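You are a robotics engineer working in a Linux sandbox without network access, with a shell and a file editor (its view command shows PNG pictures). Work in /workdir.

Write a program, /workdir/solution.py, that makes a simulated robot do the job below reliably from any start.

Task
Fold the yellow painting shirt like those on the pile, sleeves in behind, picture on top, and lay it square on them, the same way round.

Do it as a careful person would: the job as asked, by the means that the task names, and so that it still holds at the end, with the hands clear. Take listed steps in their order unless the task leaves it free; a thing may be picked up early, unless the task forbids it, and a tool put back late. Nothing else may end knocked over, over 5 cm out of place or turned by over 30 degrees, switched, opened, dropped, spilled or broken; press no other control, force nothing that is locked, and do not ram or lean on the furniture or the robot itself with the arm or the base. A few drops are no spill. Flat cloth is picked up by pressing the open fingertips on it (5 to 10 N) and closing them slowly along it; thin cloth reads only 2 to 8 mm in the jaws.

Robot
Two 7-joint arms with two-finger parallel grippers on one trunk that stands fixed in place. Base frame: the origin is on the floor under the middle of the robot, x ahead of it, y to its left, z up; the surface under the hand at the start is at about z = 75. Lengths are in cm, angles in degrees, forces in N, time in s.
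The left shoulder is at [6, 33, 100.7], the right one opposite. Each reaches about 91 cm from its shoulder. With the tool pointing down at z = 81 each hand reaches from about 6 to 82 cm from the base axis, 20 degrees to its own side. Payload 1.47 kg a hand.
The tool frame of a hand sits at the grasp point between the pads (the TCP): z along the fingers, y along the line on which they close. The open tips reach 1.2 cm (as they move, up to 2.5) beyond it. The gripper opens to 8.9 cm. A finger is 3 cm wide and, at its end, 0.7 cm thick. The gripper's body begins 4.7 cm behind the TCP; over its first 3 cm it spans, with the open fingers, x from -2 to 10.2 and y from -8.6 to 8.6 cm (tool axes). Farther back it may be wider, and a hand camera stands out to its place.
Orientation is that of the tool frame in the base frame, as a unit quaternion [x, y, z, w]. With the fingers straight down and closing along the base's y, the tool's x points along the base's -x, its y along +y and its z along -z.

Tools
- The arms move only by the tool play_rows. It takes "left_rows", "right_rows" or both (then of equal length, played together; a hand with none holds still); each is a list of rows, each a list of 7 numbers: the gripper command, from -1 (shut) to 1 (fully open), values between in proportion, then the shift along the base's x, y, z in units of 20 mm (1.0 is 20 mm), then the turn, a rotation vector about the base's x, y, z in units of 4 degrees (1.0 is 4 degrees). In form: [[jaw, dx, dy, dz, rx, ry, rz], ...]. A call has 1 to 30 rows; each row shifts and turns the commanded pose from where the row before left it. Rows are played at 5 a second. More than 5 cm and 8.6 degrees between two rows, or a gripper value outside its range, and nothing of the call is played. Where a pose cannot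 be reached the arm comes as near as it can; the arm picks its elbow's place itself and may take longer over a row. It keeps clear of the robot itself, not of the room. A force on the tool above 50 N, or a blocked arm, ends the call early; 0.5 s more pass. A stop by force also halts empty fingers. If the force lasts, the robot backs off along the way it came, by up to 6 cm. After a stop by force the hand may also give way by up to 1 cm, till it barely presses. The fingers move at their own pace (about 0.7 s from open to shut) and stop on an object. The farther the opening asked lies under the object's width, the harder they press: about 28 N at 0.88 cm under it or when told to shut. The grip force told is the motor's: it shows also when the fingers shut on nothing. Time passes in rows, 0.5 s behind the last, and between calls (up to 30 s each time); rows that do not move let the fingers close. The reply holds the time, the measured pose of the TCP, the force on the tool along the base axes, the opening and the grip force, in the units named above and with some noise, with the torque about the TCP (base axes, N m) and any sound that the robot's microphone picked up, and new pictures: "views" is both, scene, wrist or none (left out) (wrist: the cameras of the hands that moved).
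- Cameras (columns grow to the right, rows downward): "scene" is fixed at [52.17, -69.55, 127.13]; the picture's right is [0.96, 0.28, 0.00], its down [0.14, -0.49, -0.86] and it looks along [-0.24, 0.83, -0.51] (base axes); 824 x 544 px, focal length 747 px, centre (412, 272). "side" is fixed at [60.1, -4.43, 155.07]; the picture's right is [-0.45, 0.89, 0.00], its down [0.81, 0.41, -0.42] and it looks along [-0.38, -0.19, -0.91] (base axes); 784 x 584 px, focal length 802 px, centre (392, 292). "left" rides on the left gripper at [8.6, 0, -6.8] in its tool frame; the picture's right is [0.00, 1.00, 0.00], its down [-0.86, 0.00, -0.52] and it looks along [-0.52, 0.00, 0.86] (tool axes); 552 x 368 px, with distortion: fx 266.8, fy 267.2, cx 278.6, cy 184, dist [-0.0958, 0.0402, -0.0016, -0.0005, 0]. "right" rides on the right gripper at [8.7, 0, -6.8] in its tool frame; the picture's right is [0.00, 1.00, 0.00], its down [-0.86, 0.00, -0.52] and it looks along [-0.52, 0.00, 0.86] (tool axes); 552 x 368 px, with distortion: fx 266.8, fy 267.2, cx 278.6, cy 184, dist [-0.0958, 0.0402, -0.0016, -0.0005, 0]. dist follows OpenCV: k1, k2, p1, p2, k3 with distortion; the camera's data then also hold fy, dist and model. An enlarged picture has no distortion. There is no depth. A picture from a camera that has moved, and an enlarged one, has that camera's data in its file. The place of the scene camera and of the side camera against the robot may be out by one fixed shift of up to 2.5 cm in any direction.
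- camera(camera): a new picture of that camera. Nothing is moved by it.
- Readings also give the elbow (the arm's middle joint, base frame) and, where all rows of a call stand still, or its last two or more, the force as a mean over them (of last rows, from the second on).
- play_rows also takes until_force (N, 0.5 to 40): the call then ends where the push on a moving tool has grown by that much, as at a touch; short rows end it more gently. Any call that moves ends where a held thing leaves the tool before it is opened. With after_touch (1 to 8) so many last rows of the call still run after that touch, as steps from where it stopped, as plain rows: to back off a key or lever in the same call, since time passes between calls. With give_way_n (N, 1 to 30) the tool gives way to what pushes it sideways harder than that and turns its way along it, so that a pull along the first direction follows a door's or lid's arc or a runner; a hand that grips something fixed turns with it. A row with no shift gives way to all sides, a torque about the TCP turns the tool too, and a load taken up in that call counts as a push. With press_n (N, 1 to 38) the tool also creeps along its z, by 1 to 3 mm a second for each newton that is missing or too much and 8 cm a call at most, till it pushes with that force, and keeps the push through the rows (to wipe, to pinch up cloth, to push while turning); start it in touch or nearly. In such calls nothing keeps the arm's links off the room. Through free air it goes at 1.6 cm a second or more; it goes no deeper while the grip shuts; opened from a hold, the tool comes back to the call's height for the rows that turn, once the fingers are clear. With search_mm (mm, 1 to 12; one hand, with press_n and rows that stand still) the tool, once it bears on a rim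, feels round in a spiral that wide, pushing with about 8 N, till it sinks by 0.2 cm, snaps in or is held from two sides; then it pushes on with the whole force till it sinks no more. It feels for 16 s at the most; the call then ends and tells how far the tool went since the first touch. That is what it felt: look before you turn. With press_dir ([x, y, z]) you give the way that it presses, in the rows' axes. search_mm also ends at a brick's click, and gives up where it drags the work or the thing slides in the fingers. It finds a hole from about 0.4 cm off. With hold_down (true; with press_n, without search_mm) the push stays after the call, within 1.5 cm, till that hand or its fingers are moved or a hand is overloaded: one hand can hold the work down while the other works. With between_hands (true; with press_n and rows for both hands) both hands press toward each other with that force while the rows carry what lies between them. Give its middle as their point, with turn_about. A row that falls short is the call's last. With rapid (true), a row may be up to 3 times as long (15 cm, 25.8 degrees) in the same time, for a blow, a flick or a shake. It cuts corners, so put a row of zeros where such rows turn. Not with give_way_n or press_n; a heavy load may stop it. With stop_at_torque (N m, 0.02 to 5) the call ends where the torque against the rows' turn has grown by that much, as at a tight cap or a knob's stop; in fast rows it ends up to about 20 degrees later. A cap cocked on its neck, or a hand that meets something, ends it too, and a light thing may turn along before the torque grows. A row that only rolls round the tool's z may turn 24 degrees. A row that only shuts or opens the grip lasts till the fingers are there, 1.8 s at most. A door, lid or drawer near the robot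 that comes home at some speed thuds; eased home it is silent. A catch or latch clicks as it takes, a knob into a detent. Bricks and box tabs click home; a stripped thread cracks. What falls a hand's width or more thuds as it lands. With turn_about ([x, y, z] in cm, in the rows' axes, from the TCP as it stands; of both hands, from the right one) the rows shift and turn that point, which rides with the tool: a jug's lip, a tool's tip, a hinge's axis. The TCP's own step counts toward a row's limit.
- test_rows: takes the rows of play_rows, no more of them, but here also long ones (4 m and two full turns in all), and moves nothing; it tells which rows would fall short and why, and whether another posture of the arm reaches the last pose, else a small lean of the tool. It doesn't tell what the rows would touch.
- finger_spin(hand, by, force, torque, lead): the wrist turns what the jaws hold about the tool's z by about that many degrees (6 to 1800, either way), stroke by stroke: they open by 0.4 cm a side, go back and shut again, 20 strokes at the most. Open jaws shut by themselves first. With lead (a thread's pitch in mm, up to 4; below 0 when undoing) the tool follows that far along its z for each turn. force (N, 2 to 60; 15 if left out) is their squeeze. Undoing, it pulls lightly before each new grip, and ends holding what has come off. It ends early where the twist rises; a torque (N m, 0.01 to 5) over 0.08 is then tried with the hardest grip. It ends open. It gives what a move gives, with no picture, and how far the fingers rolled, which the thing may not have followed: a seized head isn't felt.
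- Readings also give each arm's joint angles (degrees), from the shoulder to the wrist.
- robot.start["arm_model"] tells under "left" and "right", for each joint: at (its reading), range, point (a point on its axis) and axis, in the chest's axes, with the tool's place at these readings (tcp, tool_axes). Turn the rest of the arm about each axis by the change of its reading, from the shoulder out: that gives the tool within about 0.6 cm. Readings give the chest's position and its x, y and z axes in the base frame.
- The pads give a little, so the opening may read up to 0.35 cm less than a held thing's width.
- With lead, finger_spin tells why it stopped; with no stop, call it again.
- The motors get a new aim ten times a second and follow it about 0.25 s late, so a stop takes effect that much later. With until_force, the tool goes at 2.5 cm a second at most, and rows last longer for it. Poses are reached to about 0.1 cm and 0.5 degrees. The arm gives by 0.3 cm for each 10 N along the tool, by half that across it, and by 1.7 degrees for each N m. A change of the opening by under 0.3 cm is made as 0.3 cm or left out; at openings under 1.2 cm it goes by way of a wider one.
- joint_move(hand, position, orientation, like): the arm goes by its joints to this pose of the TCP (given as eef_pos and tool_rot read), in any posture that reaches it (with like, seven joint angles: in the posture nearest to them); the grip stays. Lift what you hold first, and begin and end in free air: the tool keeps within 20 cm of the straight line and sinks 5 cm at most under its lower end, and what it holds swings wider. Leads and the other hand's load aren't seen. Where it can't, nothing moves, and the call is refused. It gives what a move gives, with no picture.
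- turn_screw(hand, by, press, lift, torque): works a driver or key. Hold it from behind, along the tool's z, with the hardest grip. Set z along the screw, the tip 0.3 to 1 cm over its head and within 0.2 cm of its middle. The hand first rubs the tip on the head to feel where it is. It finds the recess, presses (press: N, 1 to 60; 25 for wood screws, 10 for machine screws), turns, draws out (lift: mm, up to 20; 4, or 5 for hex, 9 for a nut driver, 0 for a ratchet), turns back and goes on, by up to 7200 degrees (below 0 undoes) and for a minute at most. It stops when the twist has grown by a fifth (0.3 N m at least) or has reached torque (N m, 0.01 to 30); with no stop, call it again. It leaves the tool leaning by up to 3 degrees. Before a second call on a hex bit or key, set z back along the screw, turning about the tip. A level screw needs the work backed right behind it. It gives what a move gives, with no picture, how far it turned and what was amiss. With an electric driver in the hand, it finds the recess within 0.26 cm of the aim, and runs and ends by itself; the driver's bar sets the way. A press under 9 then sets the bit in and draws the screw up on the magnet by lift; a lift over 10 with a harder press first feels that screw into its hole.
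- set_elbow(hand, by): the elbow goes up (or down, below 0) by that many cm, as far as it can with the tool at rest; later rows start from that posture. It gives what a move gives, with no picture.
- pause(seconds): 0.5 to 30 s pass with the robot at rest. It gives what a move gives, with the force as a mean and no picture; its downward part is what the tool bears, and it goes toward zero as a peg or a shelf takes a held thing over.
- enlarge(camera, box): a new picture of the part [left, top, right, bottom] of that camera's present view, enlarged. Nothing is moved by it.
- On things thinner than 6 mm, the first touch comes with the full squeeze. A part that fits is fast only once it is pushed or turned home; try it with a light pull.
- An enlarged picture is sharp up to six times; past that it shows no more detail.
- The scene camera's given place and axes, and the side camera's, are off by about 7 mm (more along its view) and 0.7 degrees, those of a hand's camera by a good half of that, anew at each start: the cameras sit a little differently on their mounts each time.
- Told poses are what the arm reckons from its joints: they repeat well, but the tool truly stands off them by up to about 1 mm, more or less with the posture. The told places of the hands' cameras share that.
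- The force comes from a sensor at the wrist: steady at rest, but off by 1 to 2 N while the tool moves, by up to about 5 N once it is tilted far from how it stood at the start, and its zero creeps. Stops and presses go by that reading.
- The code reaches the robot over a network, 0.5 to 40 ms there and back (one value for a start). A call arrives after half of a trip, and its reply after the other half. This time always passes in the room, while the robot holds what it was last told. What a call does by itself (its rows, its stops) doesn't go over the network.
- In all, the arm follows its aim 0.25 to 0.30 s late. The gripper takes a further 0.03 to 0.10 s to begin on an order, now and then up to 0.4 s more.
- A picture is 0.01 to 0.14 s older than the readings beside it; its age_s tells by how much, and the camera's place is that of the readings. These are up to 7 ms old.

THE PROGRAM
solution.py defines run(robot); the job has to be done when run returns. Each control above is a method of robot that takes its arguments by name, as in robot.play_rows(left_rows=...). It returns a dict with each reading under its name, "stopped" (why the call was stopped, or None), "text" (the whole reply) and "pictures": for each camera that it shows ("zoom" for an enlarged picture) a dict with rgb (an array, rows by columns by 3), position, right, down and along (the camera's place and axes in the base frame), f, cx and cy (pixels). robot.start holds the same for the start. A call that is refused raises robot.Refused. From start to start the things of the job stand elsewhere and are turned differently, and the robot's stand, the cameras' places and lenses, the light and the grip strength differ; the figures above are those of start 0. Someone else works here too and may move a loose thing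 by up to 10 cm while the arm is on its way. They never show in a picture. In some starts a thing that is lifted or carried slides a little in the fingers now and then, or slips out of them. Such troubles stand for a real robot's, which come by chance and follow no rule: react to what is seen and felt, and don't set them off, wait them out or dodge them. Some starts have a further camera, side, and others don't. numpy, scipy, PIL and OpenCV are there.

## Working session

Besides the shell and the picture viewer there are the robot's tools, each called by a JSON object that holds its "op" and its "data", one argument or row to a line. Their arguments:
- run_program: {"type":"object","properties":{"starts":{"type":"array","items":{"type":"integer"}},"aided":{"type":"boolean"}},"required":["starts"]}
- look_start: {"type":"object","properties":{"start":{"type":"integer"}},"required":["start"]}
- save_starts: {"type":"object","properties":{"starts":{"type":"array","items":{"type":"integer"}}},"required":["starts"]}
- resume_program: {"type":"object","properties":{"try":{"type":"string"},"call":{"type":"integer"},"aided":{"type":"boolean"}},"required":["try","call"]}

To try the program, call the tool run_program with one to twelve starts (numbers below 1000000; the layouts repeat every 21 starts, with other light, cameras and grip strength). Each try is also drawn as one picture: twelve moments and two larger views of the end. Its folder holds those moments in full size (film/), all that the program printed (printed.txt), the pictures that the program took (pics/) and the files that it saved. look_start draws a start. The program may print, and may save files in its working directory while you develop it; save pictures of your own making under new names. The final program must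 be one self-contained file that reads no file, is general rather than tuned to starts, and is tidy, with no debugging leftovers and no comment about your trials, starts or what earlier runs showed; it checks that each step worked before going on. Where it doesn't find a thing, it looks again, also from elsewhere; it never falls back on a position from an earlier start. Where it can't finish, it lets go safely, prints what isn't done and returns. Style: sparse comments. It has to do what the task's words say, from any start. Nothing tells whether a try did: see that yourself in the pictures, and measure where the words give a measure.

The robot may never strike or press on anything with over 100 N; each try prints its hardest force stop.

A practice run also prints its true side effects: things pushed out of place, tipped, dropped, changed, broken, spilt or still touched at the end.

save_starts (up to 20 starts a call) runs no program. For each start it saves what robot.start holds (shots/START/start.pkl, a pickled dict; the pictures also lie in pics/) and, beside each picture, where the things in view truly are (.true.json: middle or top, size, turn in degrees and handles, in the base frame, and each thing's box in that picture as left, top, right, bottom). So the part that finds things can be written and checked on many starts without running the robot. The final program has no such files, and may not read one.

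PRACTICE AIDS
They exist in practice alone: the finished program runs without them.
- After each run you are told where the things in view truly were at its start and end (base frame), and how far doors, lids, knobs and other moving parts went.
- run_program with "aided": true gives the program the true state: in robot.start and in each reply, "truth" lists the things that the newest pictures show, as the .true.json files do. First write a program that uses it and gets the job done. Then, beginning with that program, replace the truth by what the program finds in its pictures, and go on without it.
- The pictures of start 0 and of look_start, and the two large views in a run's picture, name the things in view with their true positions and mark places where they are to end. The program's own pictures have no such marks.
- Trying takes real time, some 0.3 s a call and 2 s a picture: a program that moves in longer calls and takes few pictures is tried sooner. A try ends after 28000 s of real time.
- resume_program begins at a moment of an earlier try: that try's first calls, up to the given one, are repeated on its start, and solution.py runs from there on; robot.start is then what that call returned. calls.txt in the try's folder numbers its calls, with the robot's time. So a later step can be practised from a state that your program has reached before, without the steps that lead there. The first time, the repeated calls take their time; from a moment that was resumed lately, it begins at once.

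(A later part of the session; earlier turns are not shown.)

```bash
cd /workdir; cat dev/core.py
```

```text
"""Spreads the crumpled shirt face down, folds it and lays it on the pile. Lengths in cm, angles in degrees."""
import itertools

import cv2
import numpy as np
from scipy.spatial.transform import Rotation

HANDS = ("left", "right")
SIDE = {"left": 1, "right": -1}
OTHER = {"left": "right", "right": "left"}
SHOULDER = {h: np.array([6.0, 33.0 * SIDE[h], 100.7]) for h in HANDS}
WRIST_SPAN = (22.5, 62.5)
FULL_OPEN = 8.9
TIP = 2.45

# In tool axes, from the shut fingertips.
CAMERA_AT = np.array([8.65, 0.0, -9.25])
CAMERA_TILT = 31.1
HAND_CORNERS = np.array([[-2, 7, -7], [-2, -7, -7], [4, 7, -7], [4, -7, -7], [11, 2, -8], [11, -2, -8], [-6, 0, -11]])
HAND_BALLS = np.array([[0, 0, -2.5, 3], [0, 4.5, -7.5, 3], [0, -4.5, -7.5, 3], [8.7, 0, -10, 3], [-4, 0, -13.5, 3],
                       [0, 0, -12.5, 5.5], [0, 0, -20.5, 5.5], [0, 0, -28.5, 6.5]])

TABLE = 75.0
HEM = 31.6
LENGTH = 43.5
CUFF = 9.8
BITE = 3.0
CELL = 0.2
ALLOWED = (0.8, 0.85, 0.9, 1.0)


class Trouble(Exception):
    """A step did not work out."""


# ---------------------------------------------------------------- geometry

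def unit(v):
    v = np.asarray(v, float)
    return v / max(np.linalg.norm(v), 1e-9)


def heading(deg):
    return np.array([np.cos(np.radians(deg)), np.sin(np.radians(deg))])


def bearing(v):
    return float(np.degrees(np.arctan2(v[1], v[0])))


def wrap(deg, period=360):
    return (deg + period / 2) % period - period / 2


def dist(a, b):
    return float(np.linalg.norm(np.subtract(a, b)))


def signed_area(polygon):
    x, y = np.asarray(polygon).T
    return float(x @ np.roll(y, -1) - y @ np.roll(x, -1)) / 2


def centroid(polygon):
    m = cv2.moments(np.asarray(polygon, np.float32))
    return np.array([m["m10"], m["m01"]]) / m["m00"]


def depth_in(polygon, point):
    return cv2.pointPolygonTest(np.asarray(polygon, np.float32), (float(point[0]), float(point[1])), True)


def hull(points):
    return cv2.convexHull(np.asarray(points, np.float32))[:, 0].astype(float)


def overlap(a, b):
    return cv2.intersectConvexConvex(np.float32(a), np.float32(b))[0] > 0


class Frame:
    """A place on the table with a size: u points to the collar, v to the left of that."""

    def __init__(self, origin, turn, size=(0, 0)):
        self.origin, self.turn, self.size = np.asarray(origin, float), turn, np.asarray(size, float)
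        self.u, self.v = heading(turn), heading(turn + 90)

    def world(self, points):
        return self.origin + np.asarray(points, float) @ [self.u, self.v]

    def local(self, points):
        return (np.asarray(points, float) - self.origin) @ np.transpose([self.u, self.v])

    def corners(self, margin=0.0):
        return self.world(np.array([(1, 1), (-1, 1), (-1, -1), (1, -1)]) * (self.size / 2 + margin))

    def pushed(self, way, length, turn):
        chord = length * np.sinc(turn / 360) * heading(self.turn + way + turn / 2)
        return Frame(self.origin + chord, self.turn + turn, self.size)


# ---------------------------------------------------------------- arms
# A pose is [x, y, z, az, tx, ty, opening]: the place of the shut fingertips, the bearing of the hand's
# camera side, and the lean by which the fingertips swing away from straight down.

def orientation(az, tx=0.0, ty=0.0):
    return Rotation.from_rotvec([ty, -tx, 0], degrees=True) * Rotation.from_euler("ZX", [az, 180], degrees=True)


def finger_axis(lean):
    size = np.radians(np.linalg.norm(lean))
    return np.r_[unit(lean) * np.sin(size), -np.cos(size)]


def heel(lean):
    """Where the fingertips' middle is when their lower corner stands on the origin."""
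    tilt = np.linalg.norm(lean)
    return 1.5 * np.r_[unit(lean) * np.cos(np.radians(tilt)) * min(1, tilt / 40), np.sin(np.radians(tilt))]


def outward(hand, p):
    return bearing(np.asarray(p)[:2] - SHOULDER[hand][:2])


def radius(hand, p):
    return dist(np.asarray(p)[:2], SHOULDER[hand][:2])


def wrist_of(hand, p, lean):
    z = finger_axis(lean)
    arm = np.asarray(p) - SHOULDER[hand] - 27.15 * z
    return SHOULDER[hand] + arm - 7.6 * unit(arm - z * (arm @ z))


def strain(hand, p, lean):
    """By how much a pose puts the wrist too far from the shoulder, or (below 0) too near."""
    span = dist(wrist_of(hand, p, lean), SHOULDER[hand])
    return span - np.clip(span, *WRIST_SPAN)


def within_reach(hand, pose):
    """The pose, leant as far as the arm needs to get there, with the hand's body clear of the table."""
    pose = pose.copy()
    out = heading(outward(hand, pose))
    now = strain(hand, pose[:3], pose[4:6])
    while now and np.linalg.norm(pose[4:6]) < 75:
        lean = pose[4:6] + np.sign(now) * out
        then = strain(hand, pose[:3], lean)
        if abs(then) >= abs(now):
            break
        pose[4:6], now = lean, then
    pose[2] = max(pose[2], TABLE + 0.7 - orientation(*pose[3:6]).apply(HAND_CORNERS)[:, 2].min())
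    return pose


def arm_balls(hand, p, az, lean):
    """Centres and radii of balls that cover hand and forearm."""
    wrist = wrist_of(hand, p, lean)
    line = wrist - SHOULDER[hand]
    span = min(np.linalg.norm(line), 64.8)
    along = (span ** 2 + 29.8 ** 2 - 35.1 ** 2) / (2 * span)
    up = unit([0, 0, 1] - unit(line) * unit(line)[2])
    elbow = SHOULDER[hand] + unit(line) * along + up * np.sqrt(max(29.8 ** 2 - along ** 2, 0))
    forearm = [np.r_[wrist + (elbow - wrist) * t, 6.5] for t in np.linspace(0, 1, 5)]
    return np.vstack([np.c_[p + orientation(az, *lean).apply(HAND_BALLS[:, :3]), HAND_BALLS[:, 3]], forearm])


def gap(balls, others):
    apart = np.linalg.norm(balls[:, None, :3] - others[:, :3], axis=2)
    return float(np.min(apart - balls[:, 3:] - others[:, 3]))


def each(hands, **fields):
    return {h: dict(fields) for h in hands}


def parked(hand):
    return dict(p=np.r_[SHOULDER[hand][:2] + [32, 12 * SIDE[hand]], TABLE + 34], az=20 * SIDE[hand], lean=(0, 0))


def viewing_pose(hand, target, height):
    """Pose whose camera has the target in the part of its picture that the fingers leave free."""
    az = outward(hand, target)
    for back in np.arange(0, 45, 2.0):
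        eye = np.r_[target[:2] - back * heading(az), TABLE + height]
        lean = heading(az) * (CAMERA_TILT - 9.5 + np.degrees(np.arctan2(back, height)))
        p = eye - orientation(az, *lean).apply(CAMERA_AT)
        if strain(hand, p, lean) <= 0:
            break
    return dict(p=p, az=az, lean=lean, w=FULL_OPEN)


class Arms:
    FIELDS = {"p": slice(0, 3), "xy": slice(0, 2), "z": 2, "az": 3, "lean": slice(4, 6), "w": 6}

    def __init__(self, robot):
        self.robot = robot
        self.reply = robot.start
        self.pose = {}
        for h in HANDS:
            self._read_pose(h)

    def _read_pose(self, hand):
        z = self.rotation(hand).as_matrix()[:, 2]
        lean = unit(z[:2]) * np.degrees(np.arccos(np.clip(-z[2], -1, 1)))
        upright = Rotation.from_rotvec([-lean[1], lean[0], 0], degrees=True) * self.rotation(hand)
        wound = outward(hand, self.tip(hand)) + SIDE[hand] * self.reply[hand + "_joint angles"][6]
        az = wound + wrap(bearing(upright.as_matrix()[:, 0]) - wound)
        opening = 0.0 if self.reply[hand + "_gripper_force"] > 5 else self.reply[hand + "_gripper_width"]
        self.pose[hand] = np.r_[self.tip(hand), az, lean, opening]

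    def rotation(self, hand):
        return Rotation.from_quat(self.reply[hand + "_tool_rot"])

    def tip(self, hand):
        return self.reply[hand + "_eef_pos"] + self.rotation(hand).apply([0, 0, TIP])

    def holds(self, hand):
        return self.pose[hand][6] < 0.1 and 0.08 < self.reply[hand + "_gripper_width"] < 2

    def _sample(self, ways, speed, spin):
        hands = [h for h in HANDS if any(h in way for way in ways)]
        now = {h: np.r_[self.tip(h), self.pose[h][3:]] for h in hands}
        track = {h: [] for h in hands}
        for way in ways:
            goal = {h: now[h].copy() for h in hands}
            for h in hands:
                for key, value in way.get(h, {}).items():
                    if key == "by":
                        goal[h][:3] += value
                    else:
                        goal[h][self.FIELDS[key]] = value
            count = way.get("rows", 1)
            if "rows" not in way:
                for h in hands:
                    change = within_reach(h, goal[h]) - within_reach(h, now[h])
                    seconds = max(np.linalg.norm(change[:3]) / way.get("speed", speed), np.linalg.norm(change[3:6]) / spin)
                    count = max(count, int(np.ceil(5 * seconds)))
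            for h in hands:
                track[h] += [within_reach(h, now[h] + (goal[h] - now[h]) * (i + 1) / count) for i in range(count)]
            now = goal
        return track

    def _rows(self, hand, poses, scale):
        p, turn = np.array(self.reply[hand + "_eef_pos"], float), self.rotation(hand)
        rows = []
        for pose in poses:
            shift = pose[:3] - TIP * finger_axis(pose[4:6]) - p
            shift *= min(1, scale * 4.95 / max(1e-6, np.linalg.norm(shift)))
            spin = (orientation(*pose[3:6]) * turn.inv()).as_rotvec(degrees=True)
            spin *= min(1, scale * 8.55 / max(1e-6, np.linalg.norm(spin)))
            jaw = np.clip(2 * pose[6] / FULL_OPEN - 1, -1, 1)
            rows.append([float(v) for v in (jaw, *shift / 2, *spin / 4)])
            p, turn = p + shift, Rotation.from_rotvec(spin, degrees=True) * turn
        return rows

    def move(self, *ways, speed=23.0, **options):
        """Plays waypoints {hand: {field: value}}; tells whether all were played."""
        scale = 2 if options.get("rapid") else 1
        track = self._sample(ways, speed, 39 * scale)
        for first in range(0, len(next(iter(track.values()))), 30):
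            part = {h: poses[first:first + 30] for h, poses in track.items()}
            rows = {h + "_rows": self._rows(h, poses, scale) for h, poses in part.items()}
            self.reply = self.robot.play_rows(**rows, **options)
            self.pose.update({h: poses[-1] for h, poses in part.items()})
            if self.reply["stopped"] or self._lag(part) > 5:
                for h in part:
                    self._read_pose(h)
                return False
        return True

    def _lag(self, hands):
        return max(dist(self.tip(h), self.pose[h][:3]) for h in hands)

    def _twist(self, hand):
        """How far the arm's posture has wound away from the plain elbow-up one."""
        joints = self.reply[hand + "_joint angles"]
        return max(abs(joints[0]) - 45, abs(joints[2]), abs(joints[4]) - 10)

    def _by_joints(self, hand, p, az, lean, **_):
        """Goes to a pose, or above it if it is low, in the plain posture."""
        pose = within_reach(hand, np.r_[p[:2], max(p[2], TABLE + 16), az, lean])
        out = outward(hand, pose)
        like = [-SIDE[hand] * out, -10, 0, 100, 0, 80, SIDE[hand] * (az - out)]
        try:
            self.reply = self.robot.joint_move(
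                hand=hand, position=(pose[:3] - TIP * finger_axis(pose[4:6])).tolist(),
                orientation=orientation(*pose[3:6]).as_quat().tolist(), like=[float(v) for v in like])
        except self.robot.Refused:
            return
        self._read_pose(hand)

    def park(self, hand):
        pose = parked(hand)
        there = dist(self.tip(hand), pose["p"]) < 2 or self.move({hand: pose}, speed=35, rapid=True)
        if not there or self._twist(hand) > 45:
            self._by_joints(hand, **pose)

    def fly(self, poses):
        """Brings empty hands to poses through free air, with any other empty hand out of the way."""
        for h in HANDS:
            if not self.holds(h) and (h not in poses or self._twist(h) > 60):
                self.park(h)
        for again in range(3):
            arrived = self.move(poses, speed=35, rapid=True) and self._lag(poses) < 1.5
            if arrived and (again or max(map(self._twist, poses)) < 80):
                return
            self.move(each(poses, by=[0, 0, 5]))
            for h in poses:
                self.park(h)
            for h in poses:
                self._by_joints(h, **poses[h])
        raise Trouble("an arm does not get to its place")

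    def picture(self, hand, box=None):
        if box is None:
            return self.robot.camera(camera=hand)["pictures"][hand]
        return self.robot.enlarge(camera=hand, box=list(box))["pictures"]["zoom"]


def pinch_options(hand, grip, slack, wall, facing):
    """Poses in which the shut fingertips stand on a grip (spot, way inward), with their cost."""
    spot, inward = grip
    out = outward(hand, spot)
    options = []
    for turn in range(-180, 180, 15):
        az = out + wrap(bearing(inward) + 90 + turn - out)
        if abs(wrap(turn, 180)) > slack or abs(az - out) > 135:
            continue
        for size in (0, -8, 8, -15, 15, -21, 22, 29, 36, 43, 50):
            lean = heading(az) * size
            p = np.r_[spot, TABLE] + heel(lean)
            if strain(hand, p, lean) or strain(hand, p + [0, 0, 3], lean):
                continue
            balls = arm_balls(hand, p, az, lean)
            if np.max(balls[:, 0] + balls[:, 3]) < wall:
                cost = 0.6 * abs(wrap(turn, 180)) + 0.7 * abs(size) + 0.15 * abs(az - (out if facing is None else facing))
                options.append((cost, {hand: dict(p=p, az=az, lean=lean)}, balls))
    return options


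def plan_pinch(grips, slack, wall, facing=None):
    """Cost and poses for {hand: grip}, with the two arms clear of each other."""
    options = [pinch_options(h, grip, slack, wall, facing) for h, grip in grips.items()]
    for choice in sorted(itertools.product(*options), key=lambda choice: sum(option[0] for option in choice)):
        costs, poses, balls = zip(*choice)
        if len(choice) == 1 or gap(*balls) > 1:
            return sum(costs), {**poses[0], **poses[-1]}
    return np.inf, None


# ---------------------------------------------------------------- cameras

def project(pic, points):
    ray = np.asarray(points, float) - pic["position"]
    depth = np.maximum(ray @ pic["along"], 1e-3)
    x, y = np.clip(ray @ pic["right"] / depth, -1.6, 1.6), np.clip(ray @ pic["down"] / depth, -1.6, 1.6)
    if "dist" in pic:
        k1, k2, p1, p2, k3 = pic["dist"]
        r = x * x + y * y
        x, y = x * k + 2 * p1 * x * y + p2 * (r + 2 * x * x), y * k + p1 * (r + 2 * y * y) + 2 * p2 * x * y
    return np.stack([pic["cx"] + pic["f"] * x, pic["cy"] + pic.get("fy", pic["f"]) * y], -1)


def colour_ratios(rgb):
    log = np.log(cv2.GaussianBlur(rgb.astype(np.float32), (0, 0), 0.8) + 4)
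    return log[..., 0] - log[..., 1], log[..., 1] - log[..., 2], log[..., 1]


def disc(cm):
    size = 2 * int(round(cm / CELL)) + 1
    return cv2.getStructuringElement(cv2.MORPH_ELLIPSE, (size, size))


class View:
    """A picture redrawn as a map of a level plane; rows run along x, columns along y."""

    def __init__(self, pic, centre, height, half=50.0):
        self.pic, self.height = pic, height
        self.eye = np.asarray(pic["position"], float)
        self.origin = np.asarray(centre, float)[:2] - half
        steps = np.arange(int(2 * half / CELL)) * CELL
        x, y = np.meshgrid(steps + self.origin[0], steps + self.origin[1], indexing="ij")
        self.xy = np.stack([x, y], -1)
        uv = project(pic, np.dstack([x, y, np.full_like(x, height)])).astype(np.float32)
        red, yellow, light = colour_ratios(pic["rgb"])
        lit = light > np.percentile(light, 60) - 0.85
        top = lit & (red < np.percentile(red[lit], 15))
        layers = np.dstack([red - np.median(red[top]), yellow - np.median(yellow[top]), lit]).astype(np.float32)
        red, yellow, lit = np.moveaxis(cv2.remap(layers, uv[..., 0], uv[..., 1], cv2.INTER_LINEAR), -1, 0)
        self.cloth = (red + 0.4 * yellow > 0.33) & ((lit > 0.9) | (yellow > 0.4))
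        self.seen = (lit > 0.9) | self.cloth
        self.pink = self.cloth & (red > 0.4) & (yellow < 0.2)
        self.table = self.seen & (red - 0.4 * yellow < 0.1) & ~self.cloth

    def cells(self, points):
        return (np.asarray(points) - self.origin)[..., ::-1] / CELL

    def fill(self, polygon):
        mask = np.zeros(self.cloth.shape, np.uint8)
        cv2.fillPoly(mask, [np.round(self.cells(polygon) * 16).astype(np.int32)], 1, shift=4)
        return mask

    def sample(self, layer, points):
        at = self.cells(points).astype(np.float32)
        return cv2.remap(layer, at[..., 0], at[..., 1], cv2.INTER_LINEAR, borderMode=cv2.BORDER_REPLICATE)

    def scale(self, height):
        """How much larger things at another height show in this map."""
        return (self.eye[2] - self.height) / (self.eye[2] - height)

    def hidden_by(self, polygon, top):
        seen_at = [self.eye[:2] + (polygon - self.eye[:2]) * self.scale(z) for z in (TABLE, top)]
        return self.fill(hull(np.vstack(seen_at))) > 0

    def outlines(self, mask, least=60.0, neck=0.4):
        """Anticlockwise outlines of a mask's patches, largest first."""
        mask = cv2.morphologyEx(mask.astype(np.uint8), cv2.MORPH_OPEN, disc(neck))
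        found = cv2.findContours(mask, cv2.RETR_EXTERNAL, cv2.CHAIN_APPROX_NONE)[0]
        found = [c[:, 0, ::-1] * CELL + self.origin for c in found if cv2.contourArea(c) * CELL ** 2 > least]
        return sorted((c if signed_area(c) > 0 else c[::-1] for c in found), key=signed_area, reverse=True)

    def whole(self, outline, table):
        rim = cv2.dilate(self.fill(outline), disc(1.2)) > cv2.dilate(self.fill(outline), disc(0.6))
        return np.count_nonzero(rim & ~self.seen & cv2.erode(self.fill(table), disc(1.0))) * CELL ** 2 < 1.5

    def print_on(self, outline):
        """The points of the shirt's pink picture that show inside an outline."""
        pink = cv2.morphologyEx(self.pink.astype(np.uint8), cv2.MORPH_OPEN, disc(0.4))
        return self.xy[(pink & self.fill(outline)) > 0]

    def block(self, outline, turn, foot):
        """The frame of a folded garment whose top lies in this map's plane and whose sides go down to foot."""
        axes = Frame(self.eye[:2], turn)
        low, high = axes.local(outline).min(0), axes.local(outline).max(0)
        low, high = np.where(low > 0, low / self.scale(foot), low), np.where(high < 0, high / self.scale(foot), high)
        return Frame(axes.world((low + high) / 2), turn, high - low + CELL)


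# ---------------------------------------------------------------- shapes

def side_at(points, u, side, spread=1.5):
    """How far an outline, given in the shirt's frame, reaches to one side at a place along it."""
    return np.max(side * points[abs(points[:, 0] - u) < spread, 1], initial=-99)


def end_at(points, v, end, spread=1.5):
    return end * side_at(points[:, ::-1], v, end, spread)


def fit_shape(view, outline, rim, body, turn=None):
    """Misfits and frames, best first, in which the rim points lie on the outline and the body points inside it."""
    inside = view.fill(outline)
    depth = CELL * (cv2.distanceTransform(inside, cv2.DIST_L2, 5) - cv2.distanceTransform(1 - inside, cv2.DIST_L2, 5))
    model = np.array(rim + body) @ [1, 1j]

    def misfit(poses):
        at = (poses[:, :2] @ [1, 1j])[:, None] + np.exp(1j * np.radians(poses[:, 2:])) * model
        on, within = np.split(view.sample(depth, np.stack([at.real, at.imag], -1)), [len(rim)], axis=1)
        askew = 0 if turn is None else abs(wrap(poses[:, 2] - turn)) > 35
        return np.sqrt(np.minimum(on ** 2, 25).mean(1)) + 0.5 * np.clip(-within, 0, 5).mean(1) + 5 * askew

    span = int(0.3 * np.ptp(model.imag) / CELL)
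    chords = np.roll(outline, -span, 0) - np.roll(outline, span, 0)
    seeds = np.c_[outline, np.degrees(np.arctan2(chords[:, 1], chords[:, 0])) + 90][::span // 4]
    steps = np.array(list(itertools.product(range(-2, 3), repeat=3))) * [1, 1, 60 / span ** 0.75]
    fits = []
    for pose in seeds[np.argsort(misfit(seeds))[:14]]:
        for size in (1.0, 0.5, 0.25, 0.1):
            pose = pose + size * steps[np.argmin(misfit(pose + size * steps))]
        fits.append((misfit(pose[None])[0], Frame(pose[:2], pose[2])))
    return sorted(fits, key=lambda fit: fit[0])


def find_hem(view, outline, expected):
    """The frame on the hem's middle, if the hem lies open; a rough fit will do where it was expected."""
    rim = [(0, v) for v in np.linspace(-14.5, 14.5, 11)] + list(itertools.product(np.linspace(1.5, 17, 6), (HEM / 2, -HEM / 2)))
    body = list(itertools.product(np.linspace(6, 24, 4), np.linspace(-12, 12, 4)))
    for turn, limit in ((None, 0.5), (expected, 0.5 if expected is None else 1.2)):
        error, hem = fit_shape(view, outline, rim, body, turn)[0]
        if error < limit:
            return hem
    return None


def find_cuffs(view, outline):
    """The upper corners of sleeve ends that lie open, best first."""
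    fits = []
    for s in (1, -1):
        rim = [(0, v) for v in np.linspace(-4.2, 4.2, 5)] + [(u, s * (CUFF / 2 + 0.08 * u)) for u in range(1, 12, 2)]
        rim += [(u, -s * (CUFF / 2 + 0.15 * u)) for u in (1, 2, 3)]
        body = list(itertools.product((3, 7, 11, 15), (-3, 0, 3)))
        fits += [(error, cuff.world([0, s * CUFF / 2])) for error, cuff in fit_shape(view, outline, rim, body)]
    return [corner for error, corner in sorted(fits, key=lambda fit: fit[0]) if error < 0.47]


def find_neck(shirt, outline):
    """The point midway between the collar's two corners."""
    points = shirt.local(outline)
    middle = points[points[:, 0] > points[:, 0].max() - 1.5, 1]
    points = points[abs(points[:, 1] - np.clip((middle.min() + middle.max()) / 2, -2, 2)) < 9]
    return shirt.world(np.mean([points[np.argmax(points[:, 0] + 0.25 * s * points[:, 1])] for s in (1, -1)], 0))


def side_grip(hem, outline, side, inset=2.0):
    """Grip across a side edge, next to the hem's corner."""
    points = hem.local(outline)
    near = points[points[:, 0] < 7]
    u = near[np.argmax(side * near[:, 1] - near[:, 0]), 0] + inset
    return hem.world([u, side * (side_at(points, u, side) - BITE)]), -side * hem.v


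def end_grip(shirt, outline, v, end):
    """Grip across the hem's edge (end -1) or the shoulders' edge (end 1)."""
    return shirt.world([end_at(shirt.local(outline), v, end) - end * BITE, v]), -end * shirt.u


def tip_grip(outline, tip):
    inward = unit(outline[np.linalg.norm(outline - tip, axis=1) < 7].mean(0) - tip + 0.01 * (centroid(outline) - tip))
    return tip + BITE * inward, inward


def lies_flat(hem, outline):
    points = hem.local(outline)
    sides = np.array([[side_at(points, u, s, 0.5) for u in range(4, 21, 4)] for s in (1, -1)])
    sleeves = np.array([side_at(points, 32, s, 7) for s in (1, -1)])
    tops = np.array([[end_at(points, s * v, 1) for v in (5, 11)] for s in (1, -1)])
    corners = min(depth_in(outline, hem.world([0, s * HEM / 2])) for s in (1, -1))
    return (corners > -1.6 and np.all(abs(sides - HEM / 2) < 1.3) and np.all(sleeves > HEM / 2 + 2.5)
            and np.all(abs(tops - [LENGTH, LENGTH - 2.5]) < 2.2) and np.all(abs(tops[0] - tops[1]) < 1.8))


def jut(folded, outline):
    """How far anything stands out from the straight run of a folded shirt's sides and fold."""
    points, (length, width) = folded.local(outline), folded.size / 2 - 2
    along, across = np.linspace(-length, length, 18), np.linspace(-width, width, 14)
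    edges = [(along, [side_at(points, u, s, 0.6) for u in along]) for s in (1, -1)]
    edges.append((across, [-end_at(points, v, -1, 0.6) for v in across]))
    return max(np.max(reach - np.polyval(np.polyfit(at, reach, 1), at)) for at, reach in edges)
```

```bash
cd /workdir; sed -n 1,320p dev/job.py
```

```text
# ---------------------------------------------------------------- the job

def pair(centre, facing, width, z):
    """Poses of two hands that hold a line of cloth between them."""
    lean = 18 * abs(np.sin(np.radians(facing)))
    return {h: dict(p=np.r_[centre + SIDE[h] * width / 2 * heading(facing + 90), z], az=facing, lean=(0, -SIDE[h] * lean))
            for h in HANDS}


def pusher(hand, pile, way, back=0.0):
    """Pose with both open fingertips against the lowest shirt's side, the hand leaning clear of what lies above."""
    ahead = heading(pile.turn + way)
    p = np.r_[pile.origin - ahead * (pile.size[1] / 2 + 1.0 + back), TABLE - 0.3]
    out = outward(hand, p)
    lean = min(range(31), key=lambda size: 10 * abs(strain(hand, p, size * ahead)) + abs(size - 18))
    return dict(p=p, az=out + wrap(bearing(-ahead) - out), lean=lean * ahead, w=FULL_OPEN)


def apart(a, b):
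    """How far one frame is from another, its turn counted in."""
    return dist(a.origin, b.origin) + 0.12 * abs(wrap(a.turn - b.turn))


def laying_strain(place):
    """How far beyond easy reach the hands get in laying a folded shirt on a place."""
    radii = np.array([[radius(h, place.world([u, 7 * SIDE[h]])) for u in (11, -8)] for h in HANDS])
    return np.maximum(radii - 77, 0).max(1).sum() + np.maximum(30 - radii, 0).sum()


class Job:
    def __init__(self, robot):
        self.arms = Arms(robot)
        self.table = self.near = self.wall = self.left = self.collar = None
        self.pile = self.home = self.pile_top = self.picture = None
        self.where = self.ends = self.expected = None

    # ------------------------------------------------------------ seeing

    def survey(self):
        """Finds the table's top, the pile and, roughly, the shirt."""
        for x, height in ((56, 68), (46, 74), (66, 74)):
            self.arms.fly({h: viewing_pose(h, np.array([x, 28.0 * SIDE[h]]), height) for h in HANDS})
            views = [View(self.arms.picture(h), (55, 0), TABLE, 90) for h in HANDS]
            tops = [c for view in views for c in view.outlines(view.table, neck=1.5)[:1]]
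            if not tops:
                continue
            self.table = hull(np.vstack(tops))
            (self.near, _), (self.wall, self.left) = self.table.min(0), self.table.max(0)
            self.collar = float(np.clip(self.near - 1.5, 27, 36))
            found = [(view.whole(c, self.table), len(view.print_on(c)) * CELL ** 2, centroid(c))
                     for view in views for c in view.outlines(view.cloth, neck=3) if depth_in(self.table, centroid(c)) > 0]
            for _, _, spot in sorted((f for f in found if f[1] > 10), key=lambda f: f[:2], reverse=True):
                if self.measure_pile(spot):
                    others = [f[2] for f in found if dist(f[2], spot) > 15]
                    self.where = others[0] if others else np.array([self.near + 25, self.middle()])
                    return
        raise Trouble("the pile was not found")

    def view_of(self, where, height, level, box, hand=None):
        hand = hand or min(HANDS, key=lambda h: radius(h, where))
        self.arms.fly({hand: viewing_pose(hand, where, height)})
        return View(self.arms.picture(hand, box), where, level)

    def sight(self, spot, top):
        """Frame, outline and picture of the folded shirts at a spot, if they show whole and alone."""
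        for height in (46, 60):
            view = self.view_of(spot, height, top - 1.2, (86, 0, 466, 253))
            for outline in view.outlines(view.cloth) + view.outlines(view.cloth, neck=3):
                _, sides, angle = cv2.minAreaRect(np.float32(outline))
                picture = view.print_on(outline)
                if (16 < min(sides) < 25 and max(sides) < 29 and signed_area(outline) > 0.8 * np.prod(sides)
                        and len(picture) * CELL ** 2 > 10 and dist(centroid(outline), spot) < 14 and view.whole(outline, self.table)):
                    turn = angle + 90 * round((bearing(centroid(outline) - picture.mean(0)) - angle) / 90)
                    return view.block(outline, wrap(turn), TABLE + 0.5), outline, picture
        return None

    def measure_pile(self, spot):
        """Takes the pile's height, size and place, and where its picture sits."""
        for _ in range(3):
            rough = self.sight(spot, TABLE + 4)
            if rough is None:
                return False
            self.pile_top = self.feel_height(rough[0].origin)
            seen = self.sight(rough[0].origin, self.pile_top)
            if seen and dist(seen[0].origin, rough[0].origin) < 2:
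                self.home = self.pile = seen[0]
                self.picture = self.pile.local(seen[2])
                return True
        return False

    def find_pile(self, load=0.0):
        seen = self.sight(self.pile.origin, self.pile_top + load)
        if seen:
            self.pile = Frame(seen[0].origin, seen[0].turn, self.home.size)
        return bool(seen)

    def follow_pile(self):
        """Looks at the bare pile again; if someone has moved it, it belongs there from now on."""
        before = self.pile
        if self.find_pile() and apart(before, self.pile) > 3:
            self.home = Frame(self.home.origin + self.pile.origin - before.origin,
                              self.home.turn + self.pile.turn - before.turn, self.home.size)

    def feel_height(self, spot):
        hand = min(HANDS, key=lambda h: radius(h, spot))
        self.arms.fly({hand: dict(p=np.r_[spot, TABLE + 11], az=outward(hand, spot), lean=(0, 0), w=1.5)})
        self.arms.move({hand: dict(z=TABLE)}, speed=5, until_force=3)
        height = self.arms.tip(hand)[2] + 0.03 * self.arms.reply[hand + "_force"][2]
        self.arms.move({hand: dict(by=[0, 0, 8])})
        return height

    def look(self, height=64, level=0.5, hand=None):
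        """A view of the shirt and its outline."""
        box = (76, 0, 476, 267)
        for attempt in range(4):
            view = self.view_of(self.where, height, TABLE + level, box, hand)
            free = view.fill(self.table) & ~view.hidden_by(self.pile.corners(2), self.pile_top)
            free = free | (cv2.dilate(view.fill(self.table), disc(8)) > view.fill(self.table))
            outlines = view.outlines(view.cloth & free)
            if outlines and (hand or attempt > 1 or view.whole(outlines[0], self.table)):
                self.where = centroid(outlines[0])
                return view, outlines[0]
            self.where = centroid(outlines[0]) if outlines else np.array([self.near + 25, self.middle() + 25 * (attempt - 1)])
            height, box = 70, box if outlines else None
        raise Trouble("the shirt was not found")

    # ------------------------------------------------------------ room on the table

    def free_span(self):
        return self.pile.corners()[:, 1].max() + 3, self.left - 3

    def middle(self):
        return float(np.clip(np.mean(self.free_span()), -14, 14))

    def clear_line(self, pile):
        """The least y on which the spread shirt keeps clear of the pile."""
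        corners = pile.corners()
        rim = np.vstack([np.linspace(a, b, 5) for a, b in zip(corners, np.roll(corners, 1, 0))])
        return float(np.max(rim[:, 1] + np.where(rim[:, 0] < self.collar + 24, 27, 20)))

    def hem_room(self, reach):
        """How far from the robot's middle the hem may lie for both hands to get at it with that reach."""
        return np.sqrt(reach ** 2 - (self.collar + LENGTH - 9) ** 2) - 27

    def make_room(self):
        limit = min(self.left - 26, self.hem_room(82), 17)
        if self.clear_line(self.pile) > limit:
            self.push(self.best_push(self.pushes(lambda pile: 3 * max(self.clear_line(pile) - limit + 3, 0)))[1])

    # ------------------------------------------------------------ moving the pile

    def pushes(self, cost_of):
        """Pushes along arcs (way, length, turn), and None for no push, cheapest first."""
        options = [(cost_of(self.pile), None)]
        for push in itertools.product((90, -90), range(2, 45), range(-60, 61, 4)):
            if abs(push[2]) < 2.8 * push[1]:
                options.append((cost_of(self.pile.pushed(*push)) + 1.5 + 0.04 * push[1] + 0.02 * abs(push[2]), push))
        return sorted(options, key=lambda option: option[0])

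    def pile_hand(self):
        return min(HANDS, key=lambda h: radius(h, self.home.origin))

    def best_push(self, options, obstacle=None, homeward=False):
        """The first push that the hand can make and, unless it is homeward, undo."""
        hand = self.pile_hand()
        for cost, push in options:
            if push is None:
                return cost, None
            way, length, turn = push
            path = [self.pile.pushed(way, length * s, turn * s) for s in (1, 0.7, 0.4)]
            if obstacle is not None and any(overlap(pile.corners(), obstacle.corners(2.5)) for pile in path):
                continue
            poses = [pusher(hand, self.pile, way), pusher(hand, path[0], way), pusher(hand, path[0], -way)][:3 - homeward]
            give, wind = (4, 165) if homeward else (1.5, 150)
            if (min(depth_in(self.table, corner) for corner in path[0].corners()) > -1.5 - 3 * homeward
                    and all(abs(strain(hand, p["p"], p["lean"])) < give and abs(p["az"] - outward(hand, p["p"])) < wind for p in poses)):
                return cost, push

    def push(self, push, load=0.0):
        if push is None:
            return
        arms, hand = self.arms, self.pile_hand()
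        way, length, turn = push
        start = pusher(hand, self.pile, way, back=3)
        arms.fly({hand: dict(start, p=start["p"] + [0, 0, 16])})
        arms.move({hand: dict(by=[0, 0, -10])})
        if not arms.move({hand: dict(z=start["p"][2])}, speed=5, until_force=6):
            arms.move({hand: dict(by=[0, 0, 14])})
            self.find_pile(load)
            return
        path = [self.pile.pushed(way, length * s, turn * s) for s in np.linspace(0, 1, int(length / 1.8) + 2)]
        ways = [{hand: pusher(hand, path[0], way), "speed": 6}] + [{hand: pusher(hand, pile, way), "rows": 1} for pile in path[1:]]
        arms.move(*ways, {hand: {}, "rows": 1}, {hand: pusher(hand, path[-1], way, back=3)}, {hand: dict(by=[0, 0, 14])})
        self.pile = path[-1]
        self.find_pile(load)

    def return_pile(self, load):
        for limit in (2.0, 3.2, 3.2, 3.2):
            if apart(self.pile, self.home) > limit:
                self.push(self.best_push(self.pushes(lambda pile: 2 * apart(pile, self.home)), homeward=True)[1], load)
        if dist(self.pile.origin, self.home.origin) > 4.5:
            raise Trouble("the pile is not back in its place")

    # ------------------------------------------------------------ handling cloth

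    def plan(self, grips, slack, hands=None, twist=0):
        """The cheapest way to give grips to hands: cost, poses and {hand: grip}."""
        plans = []
        for order in [hands] if hands else itertools.permutations(HANDS, len(grips)):
            given = dict(zip(order, grips))
            facing = bearing(given["left"][0] - given["right"][0]) - 90 if len(given) == 2 else None
            if facing is None or abs(wrap(facing)) < 125:
                plans.append((*plan_pinch(given, slack, self.wall, None if facing is None else wrap(facing) + twist), given))
        return min(plans, key=lambda plan: plan[0], default=(np.inf, None, None))

    def pinch(self, plan, opening=BITE + 1.8, force=7, level=TABLE):
        """One finger holds the cloth on the grip's spot while the other sweeps its edge into the jaws."""
        _, poses, grips = plan
        if poses is None:
            raise Trouble("the cloth is out of reach")
        arms, empty = self.arms, list(poses)
        sweep = {}
        for h, (_, inward) in grips.items():
            line = heading(poses[h]["az"] + 90)
            sweep[h] = np.r_[line * (line @ inward) * opening / 2, 0]

        def over(height, share):
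            return {h: dict(poses[h], p=poses[h]["p"] - share * sweep[h] + [0, 0, level - TABLE + height], w=opening) for h in empty}

        arms.fly(over(7, 1))
        for share, press in ((1, force), (0.7, force + 2)):
            if not arms.move(over(0.6, share), speed=12):
                break
            arms.move({**each(empty), "rows": 2}, {**{h: dict(w=0, by=sweep[h]) for h in empty}, "rows": round(opening)},
                      {**each(empty), "rows": 1}, press_n=press)
            empty = [h for h in poses if not arms.holds(h)]
            if not empty:
                return list(poses)
            arms.move(each(empty, by=[0, 0, 4]), {**over(4, 0.7), "rows": 4})
        raise Trouble("the fingers did not catch the cloth")

    def haul(self, *ways, **options):
        """Moves hands that hold cloth, and checks that they still do."""
        played = self.arms.move(*ways, **options)
        if not played or not all(self.arms.holds(h) for h in HANDS if h in ways[0]):
            raise Trouble("the cloth slipped from the fingers")

    def release(self, ways, brush=BITE):
        """Opens, and strokes the edge that stood between the fingers down along {hand: way}."""
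        rise = each(ways, by=[0, 0, 9], w=2.6)
        if not self.arms.move({**{h: dict(w=2.6, by=np.r_[0.3 * way, 0]) for h, way in ways.items()}, "rows": 2},
                              {**{h: dict(by=np.r_[brush * way, 0.6]) for h, way in ways.items()}, "speed": 8}, rise):
            self.arms.move({**each(ways, w=2.6), "rows": 2}, rise)

    def swing(self, goal):
        """Waypoints that bring two hands to their poses with the line between them turning evenly."""
        arms = self.arms
        ends = []
        for tips in ([arms.tip(h) for h in HANDS], [goal[h]["p"] for h in HANDS]):
            line = (tips[0] - tips[1])[:2]
            ends.append(np.r_[np.mean(tips, 0)[:2], wrap(bearing(line) - 90), np.linalg.norm(line)])
        ways = []
        for s in np.linspace(0, 1, 2 + int(abs(ends[1][2] - ends[0][2]) / 22))[1:]:
            state = ends[0] + s * (ends[1] - ends[0])
            way = pair(state[:2], *state[2:], 0)
            for h in HANDS:
                now = arms.pose[h]
                way[h]["p"][2] = now[2] + (goal[h]["p"][2] - now[2]) * s ** 0.5
                way[h].update(az=now[3] + s * (goal[h]["az"] - now[3]), lean=now[4:6] + s * (goal[h]["lean"] - now[4:6]))
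            ways.append(way)
        return ways

    def lay(self, end, facing, length, width, drop, crosswise=False):
        """Lifts the shirt by both hands and draws it out flat along the table to end."""
        arms = self.arms
        ahead = heading(facing)
        now = wrap(bearing(arms.tip("left") - arms.tip("right")) - 90)
        twist = {h: 90 * np.sign(-facing if abs(facing) > 45 else arms.pose[h][3] - now) * crosswise for h in HANDS}

        def at(back, height):
            poses = pair(end - back * ahead, facing, width, TABLE + height)
            return {h: dict(pose, az=facing + twist[h]) for h, pose in poses.items()}

        self.haul(each(HANDS, by=[0, 0, 5]), *self.swing(at(length + 4, drop + 5)))
        self.haul(at(length - 1, drop - 2), at(8, 5), {**at(0, 1.5), "speed": 12})
        self.ends, self.expected = [arms.tip(h)[:2] for h in HANDS], facing
        self.release({h: ahead if crosswise else SIDE[h] * heading(facing + 90) for h in HANDS})
        self.where = end - length / 2 * ahead

    def lay_ahead(self, slack=0.0):
        low, high = self.free_span()
        width = dist(self.arms.tip("left")[:2], self.arms.tip("right")[:2]) + slack
        width = min(width, 2 * min(self.middle() - low, high - self.middle()) - 6)
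        self.lay(np.array([max(self.near + 3, 31) + 35, self.middle()]), 0, 35, max(width, 22), 38)

    def trail(self, hand, keep):
        """Hangs the shirt from one hand and draws it to that hand's side, so that its farthest point trails."""
        side, x, y = SIDE[hand], max(self.near + 17, 44), self.middle()
        az = np.clip(self.arms.pose[hand][3], -75, 75)
        self.haul({hand: dict(by=[0, 0, 12])},
                  {hand: dict(p=[x, y - 15 * side, TABLE + 56], az=az, lean=(0, 0))})
        end = [x, y + 32 * side, TABLE + 22] if keep else [x, y + 19 * side, TABLE + 2.5]
        self.haul({hand: dict(p=[x, y + 10 * side, TABLE + 26])}, {hand: dict(p=end)})
        if not keep:
            self.release({hand: np.array([0, side])})
        self.where = np.array([x, y])

    def let_go(self):
        """Puts down whatever is held, in the middle of the free space."""
        arms = self.arms
        holders = [h for h in HANDS if arms.holds(h)][:1]
        empty = [h for h in HANDS if h not in holders]
        arms.move({**each(empty, w=5), "rows": 2}, {h: dict(z=max(arms.tip(h)[2] + 3, TABLE + 15)) for h in empty})
        for h in holders:
            if arms.tip(h)[2] < TABLE + 3:
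                arms.move({h: dict(w=4), "rows": 2}, {h: dict(by=[0, 0, 12])})
                continue
            try:
```

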